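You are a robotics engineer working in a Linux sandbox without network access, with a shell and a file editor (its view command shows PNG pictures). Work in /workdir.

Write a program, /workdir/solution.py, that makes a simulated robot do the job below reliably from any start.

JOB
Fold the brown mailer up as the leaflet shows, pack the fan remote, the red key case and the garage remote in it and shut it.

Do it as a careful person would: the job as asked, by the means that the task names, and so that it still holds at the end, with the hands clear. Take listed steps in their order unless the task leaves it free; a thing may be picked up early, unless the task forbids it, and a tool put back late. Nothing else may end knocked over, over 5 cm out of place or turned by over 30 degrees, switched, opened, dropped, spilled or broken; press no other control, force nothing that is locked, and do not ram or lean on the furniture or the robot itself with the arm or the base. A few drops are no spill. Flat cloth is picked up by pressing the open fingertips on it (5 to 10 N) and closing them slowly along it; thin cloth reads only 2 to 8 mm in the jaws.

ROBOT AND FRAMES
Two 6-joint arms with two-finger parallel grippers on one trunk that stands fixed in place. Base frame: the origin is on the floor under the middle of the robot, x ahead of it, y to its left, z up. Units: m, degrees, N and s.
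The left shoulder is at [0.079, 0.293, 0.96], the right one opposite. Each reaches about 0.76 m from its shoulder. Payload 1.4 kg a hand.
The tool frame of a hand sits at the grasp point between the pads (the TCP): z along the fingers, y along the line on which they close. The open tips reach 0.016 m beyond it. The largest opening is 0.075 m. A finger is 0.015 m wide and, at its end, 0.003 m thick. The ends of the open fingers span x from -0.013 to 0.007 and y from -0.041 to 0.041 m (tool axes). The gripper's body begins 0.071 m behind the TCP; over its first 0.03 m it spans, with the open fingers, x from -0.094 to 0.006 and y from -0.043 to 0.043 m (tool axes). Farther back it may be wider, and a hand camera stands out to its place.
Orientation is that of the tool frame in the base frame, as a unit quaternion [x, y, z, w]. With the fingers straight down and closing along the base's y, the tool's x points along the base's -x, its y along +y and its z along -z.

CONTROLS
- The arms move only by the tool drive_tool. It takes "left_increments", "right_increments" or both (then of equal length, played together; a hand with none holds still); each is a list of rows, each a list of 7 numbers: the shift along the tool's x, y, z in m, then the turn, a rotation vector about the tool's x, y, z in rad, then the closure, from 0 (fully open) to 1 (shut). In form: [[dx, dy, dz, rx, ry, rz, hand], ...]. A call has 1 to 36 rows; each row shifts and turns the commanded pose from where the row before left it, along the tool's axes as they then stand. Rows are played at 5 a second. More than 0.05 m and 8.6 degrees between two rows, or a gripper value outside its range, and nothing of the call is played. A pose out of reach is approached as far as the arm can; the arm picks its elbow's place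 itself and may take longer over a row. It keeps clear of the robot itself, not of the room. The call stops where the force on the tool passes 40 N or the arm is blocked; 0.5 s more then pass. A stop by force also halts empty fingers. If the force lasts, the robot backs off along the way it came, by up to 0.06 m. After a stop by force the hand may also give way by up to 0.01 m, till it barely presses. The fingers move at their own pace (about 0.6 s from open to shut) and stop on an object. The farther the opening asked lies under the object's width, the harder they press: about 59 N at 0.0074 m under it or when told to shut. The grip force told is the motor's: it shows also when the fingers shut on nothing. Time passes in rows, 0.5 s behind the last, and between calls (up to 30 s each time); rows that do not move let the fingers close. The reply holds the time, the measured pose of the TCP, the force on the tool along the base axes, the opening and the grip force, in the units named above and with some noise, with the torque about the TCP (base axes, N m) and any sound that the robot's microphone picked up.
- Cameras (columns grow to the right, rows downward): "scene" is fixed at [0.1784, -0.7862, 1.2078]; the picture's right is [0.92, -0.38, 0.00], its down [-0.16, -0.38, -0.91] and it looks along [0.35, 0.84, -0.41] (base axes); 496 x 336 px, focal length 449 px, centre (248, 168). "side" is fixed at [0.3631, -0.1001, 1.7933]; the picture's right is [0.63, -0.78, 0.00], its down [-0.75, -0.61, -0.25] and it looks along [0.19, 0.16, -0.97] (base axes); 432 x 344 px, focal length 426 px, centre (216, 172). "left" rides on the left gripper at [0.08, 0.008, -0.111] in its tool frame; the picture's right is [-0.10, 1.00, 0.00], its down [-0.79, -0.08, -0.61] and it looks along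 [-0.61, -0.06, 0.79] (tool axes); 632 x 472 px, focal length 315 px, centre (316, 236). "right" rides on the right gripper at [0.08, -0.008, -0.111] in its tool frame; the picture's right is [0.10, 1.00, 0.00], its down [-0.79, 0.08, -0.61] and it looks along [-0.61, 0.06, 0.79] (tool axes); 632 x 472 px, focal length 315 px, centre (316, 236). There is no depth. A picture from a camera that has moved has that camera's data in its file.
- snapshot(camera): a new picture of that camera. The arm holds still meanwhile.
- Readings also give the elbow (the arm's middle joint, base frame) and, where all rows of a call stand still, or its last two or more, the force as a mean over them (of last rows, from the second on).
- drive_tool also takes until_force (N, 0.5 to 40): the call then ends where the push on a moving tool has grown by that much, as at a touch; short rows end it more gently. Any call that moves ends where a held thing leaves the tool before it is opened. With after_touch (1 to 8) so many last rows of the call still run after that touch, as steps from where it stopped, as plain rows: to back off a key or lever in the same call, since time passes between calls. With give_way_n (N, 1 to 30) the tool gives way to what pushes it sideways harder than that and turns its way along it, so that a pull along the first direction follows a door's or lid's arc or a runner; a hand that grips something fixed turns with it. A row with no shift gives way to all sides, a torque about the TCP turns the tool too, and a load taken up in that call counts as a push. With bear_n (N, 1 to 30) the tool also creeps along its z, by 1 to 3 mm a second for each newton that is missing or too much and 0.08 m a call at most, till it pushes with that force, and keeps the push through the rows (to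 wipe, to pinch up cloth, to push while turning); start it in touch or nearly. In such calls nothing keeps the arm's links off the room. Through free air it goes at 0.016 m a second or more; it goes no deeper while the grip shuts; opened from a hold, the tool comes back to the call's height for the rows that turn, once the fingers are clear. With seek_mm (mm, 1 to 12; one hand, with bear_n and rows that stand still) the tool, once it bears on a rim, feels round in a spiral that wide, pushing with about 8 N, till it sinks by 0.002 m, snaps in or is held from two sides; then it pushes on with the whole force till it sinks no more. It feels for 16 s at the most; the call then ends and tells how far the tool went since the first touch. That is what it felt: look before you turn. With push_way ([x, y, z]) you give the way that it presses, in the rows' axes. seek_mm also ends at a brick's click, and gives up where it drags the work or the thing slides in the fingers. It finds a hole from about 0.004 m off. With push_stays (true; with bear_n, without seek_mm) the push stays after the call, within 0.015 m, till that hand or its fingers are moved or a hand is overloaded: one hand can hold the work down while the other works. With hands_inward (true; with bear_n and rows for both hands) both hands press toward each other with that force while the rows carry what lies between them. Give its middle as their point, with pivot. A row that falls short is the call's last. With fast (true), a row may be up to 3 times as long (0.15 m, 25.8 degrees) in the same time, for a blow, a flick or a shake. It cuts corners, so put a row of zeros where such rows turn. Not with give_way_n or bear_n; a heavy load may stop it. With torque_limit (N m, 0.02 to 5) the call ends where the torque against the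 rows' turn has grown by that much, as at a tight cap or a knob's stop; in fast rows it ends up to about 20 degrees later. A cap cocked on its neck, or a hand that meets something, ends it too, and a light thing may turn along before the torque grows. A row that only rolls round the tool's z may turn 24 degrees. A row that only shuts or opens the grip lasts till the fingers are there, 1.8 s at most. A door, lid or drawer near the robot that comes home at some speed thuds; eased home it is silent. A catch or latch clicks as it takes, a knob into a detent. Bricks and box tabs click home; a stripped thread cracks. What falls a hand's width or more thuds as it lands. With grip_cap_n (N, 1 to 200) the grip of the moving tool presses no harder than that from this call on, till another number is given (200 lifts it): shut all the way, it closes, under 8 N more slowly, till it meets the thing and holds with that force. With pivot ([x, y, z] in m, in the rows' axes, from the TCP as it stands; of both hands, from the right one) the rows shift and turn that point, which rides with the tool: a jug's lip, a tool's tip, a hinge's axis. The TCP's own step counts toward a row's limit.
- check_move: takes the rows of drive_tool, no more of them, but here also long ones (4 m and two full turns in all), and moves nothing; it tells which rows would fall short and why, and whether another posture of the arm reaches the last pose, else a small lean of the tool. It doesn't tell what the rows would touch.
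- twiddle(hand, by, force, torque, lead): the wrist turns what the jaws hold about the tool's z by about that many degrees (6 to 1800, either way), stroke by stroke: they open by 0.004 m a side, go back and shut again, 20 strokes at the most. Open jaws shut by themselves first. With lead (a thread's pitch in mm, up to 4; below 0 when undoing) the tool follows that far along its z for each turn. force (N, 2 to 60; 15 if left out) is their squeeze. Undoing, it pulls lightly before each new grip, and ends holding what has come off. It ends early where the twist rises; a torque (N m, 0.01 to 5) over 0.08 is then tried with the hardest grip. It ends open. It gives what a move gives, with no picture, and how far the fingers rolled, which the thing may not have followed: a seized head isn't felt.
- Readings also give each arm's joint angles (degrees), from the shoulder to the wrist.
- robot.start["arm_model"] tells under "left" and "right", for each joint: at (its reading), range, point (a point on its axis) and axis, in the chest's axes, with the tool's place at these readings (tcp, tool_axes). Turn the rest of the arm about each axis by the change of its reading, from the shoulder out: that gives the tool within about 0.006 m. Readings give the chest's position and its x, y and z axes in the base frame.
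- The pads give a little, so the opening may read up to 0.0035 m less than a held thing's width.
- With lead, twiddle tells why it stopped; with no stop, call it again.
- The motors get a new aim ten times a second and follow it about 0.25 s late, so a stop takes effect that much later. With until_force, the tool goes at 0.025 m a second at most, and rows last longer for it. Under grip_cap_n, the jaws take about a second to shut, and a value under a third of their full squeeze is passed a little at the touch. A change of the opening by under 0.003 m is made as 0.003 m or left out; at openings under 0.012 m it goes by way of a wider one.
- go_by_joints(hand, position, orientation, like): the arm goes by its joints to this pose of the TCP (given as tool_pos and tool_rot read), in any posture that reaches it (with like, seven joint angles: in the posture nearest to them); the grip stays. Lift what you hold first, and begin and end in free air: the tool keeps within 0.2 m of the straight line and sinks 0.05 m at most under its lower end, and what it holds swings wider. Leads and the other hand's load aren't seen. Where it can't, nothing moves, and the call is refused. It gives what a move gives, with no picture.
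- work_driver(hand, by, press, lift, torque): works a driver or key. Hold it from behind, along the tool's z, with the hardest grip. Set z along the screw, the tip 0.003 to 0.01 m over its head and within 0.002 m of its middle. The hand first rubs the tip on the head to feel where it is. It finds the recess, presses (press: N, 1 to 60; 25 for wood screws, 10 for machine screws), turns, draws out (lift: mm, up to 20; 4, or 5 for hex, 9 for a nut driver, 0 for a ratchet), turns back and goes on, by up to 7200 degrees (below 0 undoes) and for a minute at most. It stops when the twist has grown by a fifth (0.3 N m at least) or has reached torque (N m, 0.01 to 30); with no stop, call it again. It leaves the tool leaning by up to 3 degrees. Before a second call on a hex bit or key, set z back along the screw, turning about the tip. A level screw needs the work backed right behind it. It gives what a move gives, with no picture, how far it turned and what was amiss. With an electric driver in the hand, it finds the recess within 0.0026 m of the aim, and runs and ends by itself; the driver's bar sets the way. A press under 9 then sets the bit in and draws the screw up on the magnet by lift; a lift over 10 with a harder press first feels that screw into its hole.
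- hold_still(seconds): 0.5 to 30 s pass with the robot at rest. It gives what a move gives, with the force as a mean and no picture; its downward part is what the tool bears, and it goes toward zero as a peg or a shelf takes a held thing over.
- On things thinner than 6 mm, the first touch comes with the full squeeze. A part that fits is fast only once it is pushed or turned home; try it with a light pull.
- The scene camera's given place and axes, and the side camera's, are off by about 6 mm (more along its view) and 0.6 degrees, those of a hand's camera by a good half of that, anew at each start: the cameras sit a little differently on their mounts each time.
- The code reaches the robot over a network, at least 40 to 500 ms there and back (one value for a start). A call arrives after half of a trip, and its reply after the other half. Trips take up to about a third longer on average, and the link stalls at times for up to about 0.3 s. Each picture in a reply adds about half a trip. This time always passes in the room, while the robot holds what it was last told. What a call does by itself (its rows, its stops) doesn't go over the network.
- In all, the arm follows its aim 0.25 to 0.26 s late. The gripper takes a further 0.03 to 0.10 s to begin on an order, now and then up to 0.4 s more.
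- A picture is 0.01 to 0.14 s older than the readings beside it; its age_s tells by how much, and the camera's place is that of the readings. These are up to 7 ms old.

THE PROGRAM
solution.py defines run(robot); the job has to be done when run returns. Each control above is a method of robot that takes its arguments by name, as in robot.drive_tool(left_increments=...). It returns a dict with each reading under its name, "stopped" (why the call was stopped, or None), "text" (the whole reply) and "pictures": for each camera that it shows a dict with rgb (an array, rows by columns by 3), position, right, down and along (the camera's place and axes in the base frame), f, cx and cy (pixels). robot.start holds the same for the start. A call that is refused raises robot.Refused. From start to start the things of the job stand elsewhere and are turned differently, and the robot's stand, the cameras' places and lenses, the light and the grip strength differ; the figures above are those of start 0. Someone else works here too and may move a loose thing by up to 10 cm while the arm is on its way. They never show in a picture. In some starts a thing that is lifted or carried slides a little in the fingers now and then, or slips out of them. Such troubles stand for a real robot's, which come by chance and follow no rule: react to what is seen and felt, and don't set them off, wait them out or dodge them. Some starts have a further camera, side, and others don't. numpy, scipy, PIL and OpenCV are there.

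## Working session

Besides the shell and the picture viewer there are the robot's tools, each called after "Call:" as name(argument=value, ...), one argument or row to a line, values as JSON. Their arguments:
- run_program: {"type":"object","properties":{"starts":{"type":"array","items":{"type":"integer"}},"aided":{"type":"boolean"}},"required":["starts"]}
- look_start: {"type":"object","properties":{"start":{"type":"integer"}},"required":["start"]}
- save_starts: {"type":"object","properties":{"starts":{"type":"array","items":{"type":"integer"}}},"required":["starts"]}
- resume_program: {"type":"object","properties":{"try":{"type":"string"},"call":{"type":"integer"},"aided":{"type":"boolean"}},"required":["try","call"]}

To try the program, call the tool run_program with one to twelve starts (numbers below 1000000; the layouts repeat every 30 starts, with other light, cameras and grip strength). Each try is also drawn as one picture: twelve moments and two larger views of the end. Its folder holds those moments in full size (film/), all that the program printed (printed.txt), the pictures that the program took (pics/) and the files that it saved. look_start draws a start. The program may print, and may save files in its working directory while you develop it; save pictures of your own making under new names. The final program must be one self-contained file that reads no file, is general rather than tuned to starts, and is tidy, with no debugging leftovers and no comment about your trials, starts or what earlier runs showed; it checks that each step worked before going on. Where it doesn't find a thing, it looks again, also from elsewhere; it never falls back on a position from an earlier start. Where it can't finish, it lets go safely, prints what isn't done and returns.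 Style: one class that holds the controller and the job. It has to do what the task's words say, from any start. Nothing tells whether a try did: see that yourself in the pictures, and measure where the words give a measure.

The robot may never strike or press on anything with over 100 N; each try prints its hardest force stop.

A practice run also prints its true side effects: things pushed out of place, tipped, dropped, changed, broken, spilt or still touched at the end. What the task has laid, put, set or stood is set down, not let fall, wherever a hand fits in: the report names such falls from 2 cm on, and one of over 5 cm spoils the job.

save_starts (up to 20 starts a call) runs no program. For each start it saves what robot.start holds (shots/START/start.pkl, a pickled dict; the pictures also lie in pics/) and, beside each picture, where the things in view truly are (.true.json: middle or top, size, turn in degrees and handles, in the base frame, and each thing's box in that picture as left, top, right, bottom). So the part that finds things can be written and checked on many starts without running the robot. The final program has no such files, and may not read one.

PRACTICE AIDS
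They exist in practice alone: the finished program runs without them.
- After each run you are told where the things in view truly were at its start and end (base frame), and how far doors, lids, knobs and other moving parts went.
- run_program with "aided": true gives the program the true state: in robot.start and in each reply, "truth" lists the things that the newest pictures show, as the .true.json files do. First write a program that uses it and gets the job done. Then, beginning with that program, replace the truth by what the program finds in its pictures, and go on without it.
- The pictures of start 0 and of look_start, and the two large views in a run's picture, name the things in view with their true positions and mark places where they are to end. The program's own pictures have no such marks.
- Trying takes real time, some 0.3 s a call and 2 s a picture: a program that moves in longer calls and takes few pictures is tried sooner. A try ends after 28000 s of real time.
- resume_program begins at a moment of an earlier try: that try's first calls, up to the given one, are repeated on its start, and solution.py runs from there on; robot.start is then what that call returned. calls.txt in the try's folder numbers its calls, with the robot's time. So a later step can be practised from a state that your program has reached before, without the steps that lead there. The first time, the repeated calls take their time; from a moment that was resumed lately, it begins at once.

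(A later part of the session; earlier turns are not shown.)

Call:
run_program(
  starts=[0,13,14,23],
  aided=true,
)

```text
start 0: the program ran to its end; ended at 150 s after 106 calls; force stops 0; side effects: none; picture: runs/074_start0/film.png
truly, at the start (base frame, m): brown mailer middle [0.464, 0.022, 0.741], turned -70.0 degrees; fan remote middle [0.676, 0.229, 0.748], turned -110.0 degrees; brown mailer inside top [0.467, 0.024, 0.743], turned -70.0 degrees; red key case middle [0.539, -0.32, 0.748], turned 126.0 degrees; garage remote middle [0.455, 0.303, 0.748], turned 173.0 degrees; brown mailer left wall top middle [0.41, 0.173, 0.741], turned to 0.0 degrees (shut 90.0, open 0.0); brown mailer left inner wall middle [0.398, 0.205, 0.741], turned to 0.0 degrees (shut 90.0, open 0.0); brown mailer left front ear middle [0.34, 0.101, 0.741], turned to -0.0 degrees (shut 90.0, open 0.0); brown mailer left outer wall middle [0.421, 0.14, 0.741], turned to -0.0 degrees (shut 90.0, open 0.0); brown mailer left back ear middle [0.508, 0.162, 0.741], turned to 0.0 degrees (shut 90.0, open 0.0); brown mailer front wall middle [0.379, -0.008, 0.741], turned to 0.0 degrees (shut 90.0, open 0.0); brown mailer back wall middle [0.549, 0.053, 0.741], turned to -0.0 degrees (shut 90.0, open 0.0); brown mailer right front ear middle [0.419, -0.117, 0.741], turned to -0.0 degrees (shut 90.0, open 0.0); brown mailer left lid wing middle [0.597, 0.183, 0.741], turned to 0.0 degrees (shut 90.0, open 0.0); brown mailer lid middle [0.633, 0.083, 0.741], turned to -0.0 degrees (shut 90.0, open 0.0); brown mailer right outer wall middle [0.506, -0.095, 0.741], turned to -0.0 degrees (shut 90.0, open 0.0)
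truly, at the end (base frame, m): brown mailer middle [0.397, -0.015, 0.742], turned -88.0 degrees; fan remote middle [0.467, 0.391, 0.748], turned -78.0 degrees; brown mailer inside top [0.401, -0.015, 0.743], turned -88.0 degrees; red key case middle [0.539, -0.32, 0.748], turned 126.0 degrees; garage remote middle [0.481, 0.301, 0.748], turned -90.0 degrees; brown mailer right inner wall middle [0.405, -0.209, 0.742], turned to 0.0 degrees (shut 90.0, open 0.0); brown mailer left inner wall middle [0.39, 0.179, 0.742], turned to 0.0 degrees (shut 90.0, open 0.0); brown mailer right wall top middle [0.403, -0.174, 0.742], turned to -0.0 degrees (shut 90.0, open 0.0); brown mailer right front ear middle [0.313, -0.134, 0.742], turned to 0.0 degrees (shut 90.0, open 0.0); brown mailer left wall top middle [0.391, 0.145, 0.742], turned to -0.0 degrees (shut 90.0, open 0.0); brown mailer right outer wall middle [0.402, -0.14, 0.742], turned to 0.0 degrees (shut 90.0, open 0.0); brown mailer left front ear middle [0.304, 0.098, 0.742], turned to 0.0 degrees (shut 90.0, open 0.0); brown mailer left outer wall middle [0.393, 0.11, 0.742], turned to 0.0 degrees (shut 90.0, open 0.0); brown mailer right back ear middle [0.491, -0.127, 0.742], turned to -0.0 degrees (shut 90.0, open 0.0); brown mailer left back ear middle [0.482, 0.105, 0.742], turned to -0.0 degrees (shut 90.0, open 0.0); brown mailer front wall middle [0.307, -0.018, 0.742], turned to 0.0 degrees (shut 90.0, open 0.0)
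truly, parts that move: brown mailer left wall top turns from 90 (shut) to 0 (open) degrees: 0 at the start, 0 to 0 on the way, -0 at the end; brown mailer left inner wall turns from 90 (shut) to 0 (open) degrees: 0 at the start, 0 to 0 on the way, 0 at the end; brown mailer left front ear turns from 90 (shut) to 0 (open) degrees: -0 at the start, -0 to -0 on the way, 0 at the end; brown mailer left outer wall turns from 90 (shut) to 0 (open) degrees: -0 at the start, -0 to -0 on the way, 0 at the end; brown mailer left back ear turns from 90 (shut) to 0 (open) degrees: 0 at the start, 0 to 0 on the way, -0 at the end; brown mailer front wall turns from 90 (shut) to 0 (open) degrees: 0 at the start, 0 to 0 on the way, 0 at the end; brown mailer back wall turns from 90 (shut) to 0 (open) degrees: -0 at the start, -0 to -0 on the way, -0 at the end; brown mailer right front ear turns from 90 (shut) to 0 (open) degrees: -0 at the start, -0 to -0 on the way, 0 at the end
  WARN 15 LIMIT -1 ('left', 3)
  32 misfit {1: np.float64(0.39342893875085516), -1: np.float64(0.5150377696999148)}
  37 seek red key case [ 534.4 -323.3] 82
  37 seek fan remote [672.8 228.2] 30
  42 seek fan remote [672.1 225.1] 48
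  42 seek garage remote [453.6 303.7] 61
  42 box | err [ 0. -0.] 0.0
  42 red key case | err [ 1.2 -1.7] -0.1
  42 fan remote | err [-2.5 -1.2] 0.9
  42 garage remote | err [-0.5  1.7] 3.0
== mark surveyed call 42 t 42.5 real 57
  42 edge 330.0 far 840.0 best 392
  42 off 77.7 19.5 | err [ 0. -0.] 0.0
  42 aside fan remote left [672.1 225.1] -20 -> [470. 390.] 12
  46 hover fan remote 57 4.5 0.5 | err [-0.4  2.8] 1.4
  59 put fan remote 28 | err [-3.1 -2. ] 0.1
  59 aside garage remote left [453.6 303.7] -94 -> [480. 300.] 0
  63 hover garage remote 103 1.3 -1.7 | err [0.2 2.8] 1.3
  75 put garage remote 86 | err [-0.  -0.8] -0.2
  82 [42] t106 q373 [412. -14.] 6  | err [ 0.6 -0.8] 0.1
  82 off 20.2 5.6 | err [ 0.6 -0.8] 0.1
  89 [46] t117 q356 [396. -15.] 3  | err [ 0.2 -0.9] 0.4
  89 off 3.9 2.9 | err [ 0.2 -0.9] 0.4
  96 [50] t128 q353 [394. -16.] 2  | err [-0.5 -0.1] 0.3
  96 off 2.2 1.8 | err [-0.5 -0.1] 0.3
== mark square call 96 t 127.8 real 161
touch z [-1.8 -1.5 -1.  -0.7  1.   1.6]
== mark end call 106 t 149.7 real 177

start 13: the program ran to its end; ended at 234 s after 116 calls; force stops 0; side effects: none; picture: runs/074_start13/film.png
truly, at the start (base frame, m): brown mailer middle [0.449, -0.037, 0.741], turned 131.0 degrees; fan remote middle [0.635, 0.268, 0.748], turned -66.0 degrees; brown mailer inside top [0.446, -0.04, 0.743], turned 131.0 degrees; red key case middle [0.5, -0.407, 0.748], turned -155.0 degrees; garage remote middle [0.418, 0.197, 0.748], turned 172.0 degrees; brown mailer lid middle [0.314, -0.155, 0.741], turned to -0.0 degrees (shut 90.0, open 0.0); brown mailer back wall middle [0.381, -0.097, 0.741], turned to -0.0 degrees (shut 90.0, open 0.0); brown mailer right lid wing middle [0.244, -0.076, 0.741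], turned to -0.0 degrees (shut 90.0, open 0.0); brown mailer right back ear middle [0.306, -0.008, 0.741], turned to 0.0 degrees (shut 90.0, open 0.0); brown mailer right inner wall middle [0.322, 0.109, 0.741], turned to 0.0 degrees (shut 90.0, open 0.0); brown mailer tuck flap middle [0.25, -0.211, 0.741], turned to -0.0 degrees (shut 90.0, open 0.0); brown mailer right wall top middle [0.344, 0.083, 0.741], turned to 0.0 degrees (shut 90.0, open 0.0); brown mailer left lid wing middle [0.383, -0.235, 0.741], turned to 0.0 degrees (shut 90.0, open 0.0); brown mailer right outer wall middle [0.367, 0.057, 0.741], turned to -0.0 degrees (shut 90.0, open 0.0); brown mailer left back ear middle [0.459, -0.183, 0.741], turned to 0.0 degrees (shut 90.0, open 0.0); brown mailer right front ear middle [0.44, 0.109, 0.741], turned to -0.0 degrees (shut 90.0, open 0.0)
truly, at the end (base frame, m): brown mailer middle [0.39, -0.017, 0.742], turned -91.0 degrees; fan remote middle [0.635, 0.268, 0.748], turned -66.0 degrees; brown mailer inside top [0.394, -0.017, 0.743], turned -91.0 degrees; red key case middle [0.5, -0.407, 0.748], turned -155.0 degrees; garage remote middle [0.487, 0.241, 0.748], turned -126.0 degrees; brown mailer right inner wall middle [0.387, -0.211, 0.742], turned to -0.0 degrees (shut 90.0, open 0.0); brown mailer left inner wall middle [0.394, 0.177, 0.742], turned to 0.0 degrees (shut 90.0, open 0.0); brown mailer right wall top middle [0.388, -0.177, 0.742], turned to -0.0 degrees (shut 90.0, open 0.0); brown mailer left wall top middle [0.393, 0.143, 0.742], turned to 0.0 degrees (shut 90.0, open 0.0); brown mailer right outer wall middle [0.388, -0.142, 0.742], turned to 0.0 degrees (shut 90.0, open 0.0); brown mailer right front ear middle [0.299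, -0.132, 0.742], turned to 0.1 degrees (shut 90.0, open 0.0); brown mailer left front ear middle [0.303, 0.101, 0.742], turned to 0.0 degrees (shut 90.0, open 0.0); brown mailer left outer wall middle [0.393, 0.108, 0.742], turned to 0.0 degrees (shut 90.0, open 0.0); brown mailer right back ear middle [0.478, -0.135, 0.742], turned to 0.1 degrees (shut 90.0, open 0.0); brown mailer left back ear middle [0.482, 0.098, 0.742], turned to 0.0 degrees (shut 90.0, open 0.0); brown mailer front wall middle [0.3, -0.015, 0.742], turned to 0.0 degrees (shut 90.0, open 0.0)
truly, parts that move: brown mailer lid turns from 90 (shut) to 0 (open) degrees: -0 at the start, -0 to -0 on the way, 0 at the end; brown mailer back wall turns from 90 (shut) to 0 (open) degrees: -0 at the start, -0 to -0 on the way, -0 at the end; brown mailer right lid wing turns from 90 (shut) to 0 (open) degrees: -0 at the start, -0 to 0.1 on the way, 0.1 at the end; brown mailer right back ear turns from 90 (shut) to 0 (open) degrees: 0 at the start, 0 to 0.1 on the way, 0.1 at the end; brown mailer right inner wall turns from 90 (shut) to 0 (open) degrees: 0 at the start, 0 to 0 on the way, -0 at the end; brown mailer tuck flap turns from 90 (shut) to 0 (open) degrees: -0 at the start, -0 to -0 on the way, 0 at the end; brown mailer right wall top turns from 90 (shut) to 0 (open) degrees: 0 at the start, 0 to 0 on the way, -0 at the end; brown mailer left lid wing turns from 90 (shut) to 0 (open) degrees: 0 at the start, 0 to 0.1 on the way, 0.1 at the end
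  32 misfit {1: np.float64(0.5025081779078511), -1: np.float64(0.5102028741961994)}
  37 seek red key case [ 493.1 -403.6] 83
  37 seek fan remote [626.4 276.2] 84
  37 seek garage remote [408.2 204.7] 65
  37 box | err [ 0. -0.] 0.0
  37 red key case | err [-2.6 -2.4] -0.6
  37 fan remote | err [1.2 1.4] 0.6
  37 garage remote | err [-0.6  2.6] 3.1
== mark surveyed call 37 t 49.9 real 56
  37 edge 280.0 far 775.0 best 384
  37 off 60.1 -138.5 | err [ 0. -0.] 0.0
  37 aside garage remote left [408.2 204.7] -94 -> [480. 250.] -37
  41 hover garage remote 98 3.8 -3.9 | err [2.6 4.6] -0.8
  55 put garage remote 74 | err [1.3 2. ] -1.5
  63 [32] t106 q364 [401. -11.] -113  | err [-0.6  0.3] -0.7
  63 off 17.5 -113.2 | err [-0.6  0.3] -0.7
  71 [36] t126 q374 [380. -12.] -94  | err [-0.2  0.7] -0.1
  71 off 4.5 -93.6 | err [-0.2  0.7] -0.1
  79 [40] t145 q94 [368. -13.] -72  | err [-9.6 -2.2] 2.4
  79 off 16.1 -72.1 | err [-9.6 -2.2] 2.4
  87 [44] t166 q461 [382.  -4.] -50  | err [-0.2  0.4] 0.2
  87 off 11.4 -50.4 | err [-0.2  0.4] 0.2
  95 [48] t185 q448 [375.  -7.] -31  | err [0.6 1.2] -0.5
  95 off 12.0 -31.0 | err [0.6 1.2] -0.5
  102 [52] t201 q431 [378.  -9.] -16  | err [0.2 1. ] -0.6
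  102 off 8.5 -16.1 | err [0.2 1. ] -0.6
  109 [56] t217 q449 [381. -10.] -4  | err [-0.6  1.5] 0.1
  109 off 6.2 -4.4 | err [-0.6  1.5] 0.1
  116 [60] t231 q460 [383. -11.] -1  | err [0.4 1.1] -0.3
Traceback (most recent call last):
  File "solution.py", line 5, in run
    try: job(d)
         ~~~^^^
  File "solution.py", line 11, in job
    d.mark('surveyed');d.place=d.choose_place();d.square_up();d.mark('square')
                                                ~~~~~~~~~~~^^
  File "/workdir/prep.py", line 303, in square_up
    raise RuntimeError('the blank could not be slid into reach')
RuntimeError: the blank could not be slid into reach

start 14: the program ran to its end; ended at 66 s after 50 calls; force stops 0; side effects: none; picture: runs/074_start14/film.png
truly, at the start (base frame, m): brown mailer middle [0.38, -0.143, 0.741], turned -89.0 degrees; fan remote middle [0.62, 0.139, 0.748], turned 170.0 degrees; brown mailer inside top [0.384, -0.143, 0.743], turned -89.0 degrees; red key case middle [0.61, -0.476, 0.748], turned 44.0 degrees; garage remote middle [0.467, 0.147, 0.748], turned 128.0 degrees; brown mailer right front ear middle [0.293, -0.261, 0.741], turned to -0.0 degrees (shut 90.0, open 0.0); brown mailer front wall middle [0.29, -0.145, 0.741], turned to -0.0 degrees (shut 90.0, open 0.0); brown mailer right outer wall middle [0.382, -0.268, 0.741], turned to -0.0 degrees (shut 90.0, open 0.0); brown mailer right wall top middle [0.383, -0.303, 0.741], turned to 0.0 degrees (shut 90.0, open 0.0); brown mailer right inner wall middle [0.383, -0.337, 0.741], turned to 0.0 degrees (shut 90.0, open 0.0); brown mailer right back ear middle [0.471, -0.258, 0.741], turned to 0.0 degrees (shut 90.0, open 0.0); brown mailer back wall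 middle [0.471, -0.142, 0.741], turned to -0.0 degrees (shut 90.0, open 0.0); brown mailer left front ear middle [0.289, -0.029, 0.741], turned to -0.0 degrees (shut 90.0, open 0.0); brown mailer left outer wall middle [0.378, -0.018, 0.741], turned to -0.0 degrees (shut 90.0, open 0.0); brown mailer left back ear middle [0.467, -0.026, 0.741], turned to 0.0 degrees (shut 90.0, open 0.0); brown mailer left wall top middle [0.378, 0.017, 0.741], turned to 0.0 degrees (shut 90.0, open 0.0)
truly, at the end (base frame, m): brown mailer middle [0.38, -0.143, 0.741], turned -89.0 degrees; fan remote middle [0.62, 0.139, 0.748], turned 170.0 degrees; brown mailer inside top [0.384, -0.143, 0.743], turned -89.0 degrees; red key case middle [0.61, -0.476, 0.748], turned 44.0 degrees; garage remote middle [0.467, 0.147, 0.748], turned 128.0 degrees; brown mailer left lid wing middle [0.559, -0.035, 0.741], turned to 0.0 degrees (shut 90.0, open 0.0); brown mailer back wall middle [0.471, -0.142, 0.741], turned to -0.0 degrees (shut 90.0, open 0.0); brown mailer left back ear middle [0.467, -0.026, 0.741], turned to 0.0 degrees (shut 90.0, open 0.0); brown mailer right outer wall middle [0.382, -0.268, 0.741], turned to -0.0 degrees (shut 90.0, open 0.0); brown mailer right back ear middle [0.471, -0.258, 0.741], turned to 0.0 degrees (shut 90.0, open 0.0); brown mailer front wall middle [0.29, -0.145, 0.741], turned to -0.0 degrees (shut 90.0, open 0.0); brown mailer right wall top middle [0.383, -0.303, 0.741], turned to 0.0 degrees (shut 90.0, open 0.0); brown mailer left inner wall middle [0.377, 0.051, 0.741], turned to 0.0 degrees (shut 90.0, open 0.0); brown mailer right front ear middle [0.293, -0.261, 0.741], turned to -0.0 degrees (shut 90.0, open 0.0); brown mailer lid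 middle [0.56, -0.14, 0.741], turned to -0.0 degrees (shut 90.0, open 0.0); brown mailer left outer wall middle [0.378, -0.018, 0.741], turned to -0.0 degrees (shut 90.0, open 0.0)
truly, parts that move: brown mailer right front ear turns from 90 (shut) to 0 (open) degrees: -0 at the start, -0 to -0 on the way, -0 at the end; brown mailer front wall turns from 90 (shut) to 0 (open) degrees: -0 at the start, -0 to -0 on the way, -0 at the end; brown mailer right outer wall turns from 90 (shut) to 0 (open) degrees: -0 at the start, -0 to -0 on the way, -0 at the end; brown mailer right wall top turns from 90 (shut) to 0 (open) degrees: 0 at the start, 0 to 0 on the way, 0 at the end; brown mailer right inner wall turns from 90 (shut) to 0 (open) degrees: 0 at the start, 0 to 0 on the way, 0 at the end; brown mailer right back ear turns from 90 (shut) to 0 (open) degrees: 0 at the start, 0 to 0 on the way, 0 at the end; brown mailer back wall turns from 90 (shut) to 0 (open) degrees: -0 at the start, -0 to -0 on the way, -0 at the end; brown mailer left front ear turns from 90 (shut) to 0 (open) degrees: -0 at the start, -0 to -0 on the way, -0 at the end
  32 misfit {1: np.float64(0.6824265436916629), -1: np.float64(0.45810899424655493)}
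  37 seek red key case [ 614.  -467.1] 78
  37 seek fan remote [618.8 150.7] -4
  42 seek fan remote [621.4 148.9] 41
  42 seek garage remote [466.  157.5] 70
  42 box | err [-0.  0.] 0.0
  42 red key case | err [-0.1 -0.9] -0.8
  42 fan remote | err [ 1. -0.] 1.3
  42 garage remote | err [-1.3  1.5] 3.0
== mark surveyed call 42 t 49.5 real 60
  42 edge 290.0 far 805.0 best 384
  42 off 119.6 1.3 | err [-0.  0.] 0.0
  42 aside fan remote left [621.4 148.9] -98 -> [480. 250.] -37
  WARN 43 UNREACH -11 ('left', array([ 10.,  67.,  26.,  74.,  59., -90.])); LIMIT 1 ('left', 2)
  46 hover fan remote 41 4.9 -0.8 | err [5.  2.9] 0.5
  WARN 47 LIMIT 2 ('left', 2)
Traceback (most recent call last):
  File "/workdir/rig.py", line 12, in g
    s.n+=1;r=f(**a);s.t=r.get('t',s.t)
             ~^^^^^
Refused: row 1 steps farther than a row can; nothing moved

start 23: the program ran to its end; ended at 15 s after 15 calls; force stops 0; side effects: none; picture: runs/074_start23/film.png
truly, at the start (base frame, m): brown mailer middle [0.328, -0.022, 0.741], turned -85.0 degrees; fan remote middle [0.474, 0.376, 0.748], turned -97.0 degrees; brown mailer inside top [0.332, -0.021, 0.743], turned -85.0 degrees; red key case middle [0.285, -0.339, 0.748], turned -145.0 degrees; garage remote middle [0.281, 0.281, 0.748], turned 52.0 degrees; brown mailer front wall middle [0.238, -0.03, 0.741], turned to 0.0 degrees (shut 90.0, open 0.0); brown mailer left inner wall middle [0.311, 0.172, 0.741], turned to 0.0 degrees (shut 90.0, open 0.0); brown mailer right front ear middle [0.249, -0.145, 0.741], turned to -0.0 degrees (shut 90.0, open 0.0); brown mailer left wall top middle [0.314, 0.138, 0.741], turned to 0.0 degrees (shut 90.0, open 0.0); brown mailer right outer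 wall middle [0.339, -0.146, 0.741], turned to -0.0 degrees (shut 90.0, open 0.0); brown mailer left outer wall middle [0.317, 0.103, 0.741], turned to -0.0 degrees (shut 90.0, open 0.0); brown mailer right wall top middle [0.342, -0.181, 0.741], turned to 0.0 degrees (shut 90.0, open 0.0); brown mailer left back ear middle [0.406, 0.102, 0.741], turned to 0.0 degrees (shut 90.0, open 0.0); brown mailer left front ear middle [0.229, 0.086, 0.741], turned to -0.0 degrees (shut 90.0, open 0.0); brown mailer right inner wall middle [0.345, -0.215, 0.741], turned to 0.0 degrees (shut 90.0, open 0.0); brown mailer back wall middle [0.418, -0.014, 0.741], turned to -0.0 degrees (shut 90.0, open 0.0)
truly, at the end (base frame, m): brown mailer middle [0.328, -0.022, 0.741], turned -85.0 degrees; fan remote middle [0.474, 0.376, 0.748], turned -97.0 degrees; brown mailer inside top [0.332, -0.021, 0.743], turned -85.0 degrees; red key case middle [0.285, -0.339, 0.748], turned -145.0 degrees; garage remote middle [0.281, 0.281, 0.748], turned 52.0 degrees; brown mailer right back ear middle [0.427, -0.13, 0.741], turned to 0.0 degrees (shut 90.0, open 0.0); brown mailer left back ear middle [0.406, 0.102, 0.741], turned to 0.0 degrees (shut 90.0, open 0.0); brown mailer right lid wing middle [0.516, -0.111, 0.741], turned to 0.0 degrees (shut 90.0, open 0.0); brown mailer right wall top middle [0.342, -0.181, 0.741], turned to 0.0 degrees (shut 90.0, open 0.0); brown mailer right outer wall middle [0.339, -0.146, 0.741], turned to -0.0 degrees (shut 90.0, open 0.0); brown mailer right inner wall middle [0.345, -0.215, 0.741], turned to 0.0 degrees (shut 90.0, open 0.0); brown mailer left lid wing middle [0.498, 0.099, 0.741], turned to 0.0 degrees (shut 90.0, open 0.0); brown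 mailer left wall top middle [0.314, 0.138, 0.741], turned to 0.0 degrees (shut 90.0, open 0.0); brown mailer left inner wall middle [0.311, 0.172, 0.741], turned to 0.0 degrees (shut 90.0, open 0.0); brown mailer left outer wall middle [0.317, 0.103, 0.741], turned to -0.0 degrees (shut 90.0, open 0.0); brown mailer back wall middle [0.418, -0.014, 0.741], turned to -0.0 degrees (shut 90.0, open 0.0)
truly, parts that move: brown mailer front wall turns from 90 (shut) to 0 (open) degrees: 0 at the start, 0 to 0 on the way, 0 at the end; brown mailer left inner wall turns from 90 (shut) to 0 (open) degrees: 0 at the start, 0 to 0 on the way, 0 at the end; brown mailer right front ear turns from 90 (shut) to 0 (open) degrees: -0 at the start, -0 to -0 on the way, -0 at the end; brown mailer left wall top turns from 90 (shut) to 0 (open) degrees: 0 at the start, 0 to 0 on the way, 0 at the end; brown mailer right outer wall turns from 90 (shut) to 0 (open) degrees: -0 at the start, -0 to -0 on the way, -0 at the end; brown mailer left outer wall turns from 90 (shut) to 0 (open) degrees: -0 at the start, -0 to -0 on the way, -0 at the end; brown mailer right wall top turns from 90 (shut) to 0 (open) degrees: 0 at the start, 0 to 0 on the way, 0 at the end; brown mailer left back ear turns from 90 (shut) to 0 (open) degrees: 0 at the start, 0 to 0 on the way, 0 at the end
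  WARN 15 UNREACH -12 ('right', array([22., 70., 36., 92., 93., -8.])); LIMIT -4 ('right', 3)
  ! 15 right hand out of reach, approached as far as the arm can: row 10 (row 10: joint 4 at its end (1 is at the shoulder); short by 0.01 m and 3.0 degrees)
Traceback (most recent call last):
  File "/workdir/prep.py", line 40, in go_to_look
    self.travel({side: aim_in(WORKPLACE, (x, side * y, z), rz(side * heading) @ rx(side * lean) @ facing(0, tilt), OPEN, point=TIP)
    ~~~~~~~~~~~^^^^^^^^^^^^^^^^^^^^^^^^^^^^^^^^^^^^^^^^^^^^^^^^^^^^^^^^^^^^^^^^^^^^^^^^^^^^^^^^^^^^^^^^^^^^^^^^^^^^^^^^^^^^^^^^^^^^
  File "/workdir/core.py", line 279, in travel
    self.move(paths, 45.0, 8.3, **options)
    ~~~~~~~~~^^^^^^^^^^^^^^^^^^^^^^^^^^^^^
  File "/workdir/core.py", line 275, in move
    raise RuntimeError(self.reading['stopped'] or 'a pose was out of reach')
RuntimeError: a pose was out of reach
```

```bash
cd /workdir && ls && wc -l core.py see.py prep.py job.py steps.py rig.py && cat core.py
```

```text
__pycache__
bench.py
chk.py
col.py
colstat.py
colstat2.py
core.py
crop.py
design.py
dev.py
dev2.py
fit0.py
fit1.py
fit2.py
fit3.py
fitcol.py
job.py
job_old1.py
job_v2.py
kin.py
log.pkl
mont.py
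old
pics
plot.py
pm.py
prep.py
prim.py
reach.py
rig.py
runs
s1.py
see.py
shots
solution.py
start0
steps.py
t1.py
t_dry1.py
t_edge.py
t_find.py
t_lay.py
t_maps.py
t_pick.py
t_range.py
t_track.py
top.py
v
zoom.py
  355 core.py
  282 see.py
  303 prep.py
  338 job.py
   55 steps.py
   82 rig.py
 1415 total
"""Fold a roll-end mailer, pack three things in it and shut it.

Lengths are in millimetres and angles in degrees unless a name says otherwise.
The box frame has its origin under the middle of the mailer's floor, x toward
the lid, y to the left and z up. A side is +1 (left) or -1 (right); it names
both a hand and a half of the mailer.
"""
import re
from collections import namedtuple
from itertools import islice

import cv2
import numpy as np
from scipy.optimize import least_squares
from scipy.spatial.transform import Rotation

LEFT, RIGHT = 1, -1
SIDES = (LEFT, RIGHT)
HAND = {LEFT: 'left', RIGHT: 'right'}
TABLE = 740.0
CARD = 3.0
OPEN = 75.0
UP = np.array([0.0, 0.0, 1.0])
TIP = np.array([-3.0, 0.0, 16.0])
TIP_HALF = 5.5
JOINTS = [0, 1, 3, 4, 5, 6]
FRICTION = np.radians([0.3, 0.7, 0.6, 0.35, 0.38, 0.38])
STIFFNESS = np.array([80e3, 80e3, 80e3, 10e3, 10e3, 10e3])

# Balls that hold a hand's body and camera (tool axes, radius), and the robot's platform (middle, half size).
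HAND_BALLS = np.array([(-44, 0, -200, 30), (-44, 0, -120, 30), (90, 0, -112, 22)]
                      + [(x, y, -80, 12) for x in (-85, -2) for y in (-41, 41)], float)
PLATFORM = np.array([(-40, 0, 827.5), (200, 433, 27.5)])

# A hand's aim: tool pose, jaw opening, the force it exerts and where (tool axes).
Aim = namedtuple('Aim', 'pose width force point')


def turn(axis, degrees):
    x, y, z = axis
    c, s = np.cos(np.radians(degrees)), np.sin(np.radians(degrees))
    k = 1 - c
    return np.array([[c + x * x * k, x * y * k - z * s, x * z * k + y * s],
                     [y * x * k + z * s, c + y * y * k, y * z * k - x * s],
                     [z * x * k - y * s, z * y * k + x * s, c + z * z * k]])


def rx(degrees):
    return turn((1, 0, 0), degrees)


def ry(degrees):
    return turn((0, 1, 0), degrees)


def rz(degrees):
    return turn((0, 0, 1), degrees)


def frame(rotation=np.eye(3), position=(0, 0, 0)):
    pose = np.eye(4)
    pose[:3, :3], pose[:3, 3] = rotation, position
    return pose


def inverse(pose):
    return frame(pose[:3, :3].T, -pose[:3, :3].T @ pose[:3, 3])


def apply(pose, points):
    return np.asarray(points, float) @ pose[:3, :3].T + pose[:3, 3]


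def rotvec(rotation):
    return Rotation.from_matrix(rotation).as_rotvec()


def spin(vector):
    return Rotation.from_rotvec(vector).as_matrix()


def apart(a, b):
    return np.linalg.norm(a[:3, 3] - b[:3, 3]), np.degrees(np.linalg.norm(rotvec(a[:3, :3].T @ b[:3, :3])))


def facing(heading, tilt=0.0, toward=None):
    """A hand whose back looks along `heading`, its fingers tilted from straight down toward `toward`."""
    toward = heading if toward is None else toward
    return rz(toward) @ ry(-tilt) @ rz(heading - toward) @ np.diag([-1.0, 1.0, -1.0])


def aim_in(ground, position, rotation, width=0.0, force=(0, 0, 0), finger=0, point=None):
    """An aim given in the frame `ground`: the tip of one finger (or the middle between both) at `position`."""
    if point is None:
        point = TIP + [TIP_HALF * np.clip(-5 * rotation[2, 0], -1, 1), finger * (width / 2 + 1.5), 0]
    point = np.asarray(point, float)
    return Aim(ground @ frame(rotation, np.asarray(position, float) - rotation @ point), width,
               ground[:3, :3] @ np.asarray(force, float), point)


def raised(aim, by):
    return aim._replace(pose=frame(position=by * UP) @ aim.pose, force=np.zeros(3))


def backed(aim, by):
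    return aim._replace(pose=aim.pose @ frame(position=(0, 0, -by)), force=np.zeros(3))


def between(a, b, t):
    """The aim part way from a to b; the working point goes in a straight line."""
    rotation = a.pose[:3, :3] @ spin(t * rotvec(a.pose[:3, :3].T @ b.pose[:3, :3]))
    point = a.point + t * (b.point - a.point)
    start, end = apply(a.pose, a.point), apply(b.pose, b.point)
    return Aim(frame(rotation, start + t * (end - start) - rotation @ point),
               a.width + t * (b.width - a.width), a.force + t * (b.force - a.force), point)


def cut_pattern():
    """Each panel of the flat blank: (parent, point on its crease, crease axis, outline)."""
    def whole(half):
        return half + [(x, -y) for x, y in half[::-1] if y]

    panels = {
        'floor': (None, None, None, whole([(-59, 93.2), (59, 93.2)])),
        'front': ('floor', (-59, 0), (0, 1, 0), whole([(-112.5, 0), (-115.3, 6.7), (-122, 9.5), (-122, 90), (-59, 90)])),
        'back': ('floor', (59, 0), (0, -1, 0), whole([(59, 90), (122, 90)])),
        'lid': ('back', (122, 0), (0, -1, 0), whole([(122, 82), (236.5, 82)])),
        'flap': ('lid', (236.5, 0), (0, -1, 0), whole([(236.5, 76.5), (273, 76.5), (283, 74), (290.5, 67), (293.3, 57)])),
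    }
    ear = [(63, 90), (63, 143.5), (105, 143.5), (118.5, 119), (120, 90)]
    tab = [(41, 223.3), (40, 227.3), (22, 227.3), (21, 223.3)]
    halves = {
        'front ear': ('front', 90, [(-x, y) for x, y in ear]),
        'back ear': ('back', 90, ear),
        'outer': ('floor', 93.2, [(-60.5, 93.2), (-60.5, 156.3), (60.5, 156.3), (60.5, 93.2)]),
        'top': ('outer', 156.3, [(-56.5, 156.3), (-56, 163.2), (56, 163.2), (56.5, 156.3)]),
        'inner': ('top', 163.2, [(56, 163.2), (53.5, 223.3)] + tab + [(-x, y) for x, y in tab[::-1]]
                  + [(-53.5, 223.3), (-56, 163.2)]),
        'wing': ('lid', 82, [(125, 82), (129.5, 95), (141, 110), (156, 124), (172.5, 135), (211, 135), (230, 82)]),
    }
    for side in SIDES:
        for name, (parent, crease, outline) in halves.items():
            panels[name, side] = ((parent, side) if parent in halves else parent, (0, side * crease), (side, 0, 0),
                                  [(x, side * y) for x, y in outline])
    return panels


PANELS = cut_pattern()


def folded(angles):
    """For each panel, the move from where it lies in the flat blank to where it is at these crease angles."""
    poses = {'floor': np.eye(4)}
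    for name, (parent, point, axis, _) in PANELS.items():
        if parent is not None:
            rotation, point = turn(axis, angles.get(name, 0.0)), np.array([*point, CARD / 2])
            poses[name] = poses[parent] @ frame(rotation, point - rotation @ point)
    return poses


class Core:
    def __init__(self, robot):
        self.robot, self.reading = robot, robot.start
        self.chain = {side: self.read_chain(robot.start, side) for side in SIDES}
        self.offset = {side: np.zeros(6) for side in SIDES}
        self.mount = {side: np.eye(4) for side in SIDES}
        self.box = np.eye(4)
        self.angles = {name: 0.0 for name in PANELS if name != 'floor'}
        self.command, self.joints, self.lead, self.aim = {}, {}, {}, {}
        for side in SIDES:
            self.take_over(side)

    # ---- the arms -------------------------------------------------------------------------------

    @staticmethod
    def read_chain(start, side):
        model, chest = start['arm_model'][HAND[side]], np.array(start['chest position'])
        axes = np.array(model['axis'])[JOINTS]
        return dict(at=np.radians(model['at'])[JOINTS], range=np.radians(model['range'])[JOINTS],
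                    points=1000 * (np.array(model['point'])[JOINTS] + chest),
                    axes=axes / np.linalg.norm(axes, axis=1)[:, None],
                    tool=frame(Rotation.from_matrix(np.array(model['tool_axes']).T).as_matrix(),
                               1000 * (np.array(model['tcp']) + chest)))

    def forward(self, side, joints):
        """The tool pose and the joints' points and axes of the arm as it is drawn."""
        chain, rotation, shift, points, axes = self.chain[side], np.eye(3), np.zeros(3), [], []
        for point, axis, angle in zip(chain['points'], chain['axes'], np.degrees(joints - chain['at'])):
            points.append(rotation @ point + shift)
            axes.append(rotation @ axis)
            step = turn(axis, angle)
            shift, rotation = shift + rotation @ (point - step @ point), rotation @ step
        return frame(rotation, shift) @ chain['tool'], np.array(points), np.array(axes)

    def solve(self, side, pose, joints):
        """Joint angles near `joints` for a tool pose, and by how much they miss it."""
        limits = self.chain[side]['range']
        for _ in range(40):
            tool, points, axes = self.forward(side, joints)
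            miss = np.r_[pose[:3, 3] - tool[:3, 3], 200 * rotvec(pose[:3, :3] @ tool[:3, :3].T)]
            if np.linalg.norm(miss) < 0.02:
                break
            jacobian = np.r_[np.cross(axes, tool[:3, 3] - points).T, 200 * axes.T]
            step = jacobian.T @ np.linalg.solve(jacobian @ jacobian.T + 10 * np.eye(6), miss)
            joints = np.clip(joints + step * min(1, 0.4 / np.abs(step).max()), *limits.T)
        return joints, np.linalg.norm(miss)

    def read_pose(self, side):
        return frame(Rotation.from_quat(self.reading[HAND[side] + '_tool_rot']).as_matrix(),
                     1000 * np.array(self.reading[HAND[side] + '_tool_pos']))

    def read_joints(self, side):
        rough = np.radians(self.reading[HAND[side] + '_joint angles'])[JOINTS]
        return self.solve(side, self.read_pose(side), rough)[0]

    def read_width(self, side):
        return 1000 * self.reading[HAND[side] + '_grip_width']

    def true_pose(self, side, joints=None):
        """Where the tool really is when the joints read so."""
        joints = self.read_joints(side) if joints is None else joints
        return self.mount[side] @ self.forward(side, joints + self.offset[side])[0]

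    def joints_for(self, side, pose, near):
        joints, miss = self.solve(side, inverse(self.mount[side]) @ pose, near + self.offset[side])
        return joints - self.offset[side], miss

    def take_over(self, side):
        """Go on from where the hand stands."""
        self.command[side], self.joints[side], self.lead[side] = self.read_pose(side), self.read_joints(side), np.zeros(6)
        self.aim[side] = Aim(self.true_pose(side), min(OPEN, self.read_width(side)), np.zeros(3), TIP)

    def at(self, *place, **details):
        return aim_in(self.box, *place, **details)

    def where(self, side, point=None):
        """The hand's working point in the box frame."""
        return apply(inverse(self.box) @ self.true_pose(side), self.aim[side].point if point is None else point)

    def sample(self, paths, step, swing):
        """Cut the hands' lists of aims into equally many short steps."""
        steps = {side: [self.aim[side]] for side in paths}
        for index in range(max(map(len, paths.values()))):
            legs = {side: (steps[side][-1], path[min(index, len(path) - 1)]) for side, path in paths.items()}
            count = 1
            for a, b in legs.values():
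                distance, angle = apart(a.pose, b.pose)
                count = max(count, int(np.ceil(max(distance / step, angle / swing, np.linalg.norm(a.force - b.force) / 3))))
            for side, leg in legs.items():
                steps[side] += [between(*leg, (i + 1) / count) for i in range(count)]
        return {side: path[1:] for side, path in steps.items()}

    def rows_to(self, side, joints, width, count=1):
        """The rows that bring the commanded pose to these joint angles."""
        goal = self.forward(side, joints)[0]
        start, rows = Aim(self.command[side], 0, 0, np.zeros(3)), []
        for i in range(count):
            pose = between(start, start._replace(pose=goal), (i + 1) / count).pose
            change = inverse(self.command[side]) @ pose
            rows.append([float(v) for v in (*change[:3, 3] / 1000, *rotvec(change[:3, :3]), np.clip(1 - width / OPEN, 0, 1))])
            self.command[side] = pose
        return rows

    def move(self, paths, step=25.0, swing=6.5, **options):
        """Lead the hands through their aims. Letting go of something does not end the move."""
        steps = self.sample({side: path if isinstance(path, list) else [path] for side, path in paths.items()}, step, swing)
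        for _ in range(6):
            rows, owners = self.plan(steps)
            played = self.drive(rows, **options)
            if played == len(owners):
                return
            if 'left the tool' not in (self.reading['stopped'] or ''):
                break
            steps = {side: aims[owners[played]:] for side, aims in steps.items()}
        raise RuntimeError(self.reading['stopped'] or 'a pose was out of reach')

    def travel(self, paths, **options):
        """Move briskly through free air."""
        self.move(paths, 45.0, 8.3, **options)

    def wait(self, seconds):
        self.reading = self.robot.hold_still(seconds=seconds)

    def within_reach(self, side, aims):
        """Whether a hand can take these aims without meeting its joints' ends or the robot's platform."""
        joints, limits = np.radians([-30 * side, 80, 70, -60, 0, 0]), self.chain[side]['range']
        for aim in aims:
            joints, miss = self.joints_for(side, aim.pose, joints)
            if miss > 0.5 or np.minimum(joints - limits[:, 0], limits[:, 1] - joints).min() < np.radians(4):
                return False
            tool, points, _ = self.forward(side, joints)
            balls = np.r_[apply(tool, HAND_BALLS[:, :3]), points[3:5]]
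            gaps = np.linalg.norm(np.maximum(np.abs(balls - PLATFORM[0]) - PLATFORM[1], 0), axis=1)
            if (gaps - np.r_[HAND_BALLS[:, 3], 53, 50]).min() < 18:
                return False
        return True

    def plan(self, steps):
        """Rows for these aims that make up for the joints' friction and give, and each row's aim."""
        rows, owners = {side: [] for side in steps}, []
        for index, aims in enumerate(zip(*steps.values())):
            goals = {}
            for side, aim in zip(steps, aims):
                joints, miss = self.joints_for(side, aim.pose, self.joints[side])
                self.note_miss(side, joints, miss)
                self.lead[side] = np.clip(self.lead[side] + 6 * (joints - self.joints[side]), -FRICTION, FRICTION)
                self.joints[side], self.aim[side] = joints, aim
                tool, points, axes = self.forward(side, joints + self.offset[side])
                torque = np.cross(axes, apply(tool, aim.point) - points) @ aim.force
                goals[side] = joints + self.lead[side] + torque / STIFFNESS
            self.note_step()
            gaps = [apart(self.command[side], self.forward(side, goal)[0]) for side, goal in goals.items()]
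            count = int(max(max(distance / 49, angle / 8.5) for distance, angle in gaps)) + 1
            for side, goal in goals.items():
                rows[side] += self.rows_to(side, goal, self.aim[side].width, count)
            owners += [index] * count
        return rows, owners

    def note_miss(self, side, joints, miss):
        pass

    def note_step(self):
        pass

    def drive(self, rows, **options):
        """Play rows and tell how many of them went through."""
        total = max(map(len, rows.values()))
        for first in range(0, total, 36):
            self.reading = self.robot.drive_tool(
                **{HAND[side] + '_increments': part[first:first + 36] for side, part in rows.items()}, **options)
            if self.reading['stopped'] or any('out of reach' in key for key in self.reading):
                for side in rows:
                    self.take_over(side)
                row = re.search(r'row (\d+)', self.reading['stopped'] or '')
                return min(total - 1, first + int(row.group(1)) - 1) if row else first
        return total

    def settle(self, side, tolerance=1.5):
        """Nudge a free hand until it reads where it is meant to be."""
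        for _ in range(3):
            if apart(self.true_pose(side), self.aim[side].pose)[0] < tolerance:
                return
            error = self.joints[side] - self.read_joints(side)
            lead = self.lead[side] + error
            lead = np.where(np.sign(error) * lead > FRICTION, lead, FRICTION * np.sign(error))
            self.lead[side] = np.where(np.abs(error) > np.radians(0.1), lead, self.lead[side])
            self.drive({side: self.rows_to(side, self.joints[side] + self.lead[side], self.aim[side].width, 2)})

    def lag(self, side, way):
        """How far the working point stays behind its aim along `way` (box frame), and the force that this takes up."""
        aim, way = self.aim[side], self.box[:3, :3] @ way
        tool, points, axes = self.forward(side, self.joints[side] + self.offset[side])
        levers = np.cross(axes, apply(tool, aim.point) - points) @ way
        behind = (apply(aim.pose, aim.point) - apply(self.true_pose(side), aim.point)) @ way
        return behind, behind / np.sum(levers ** 2 / STIFFNESS)
```

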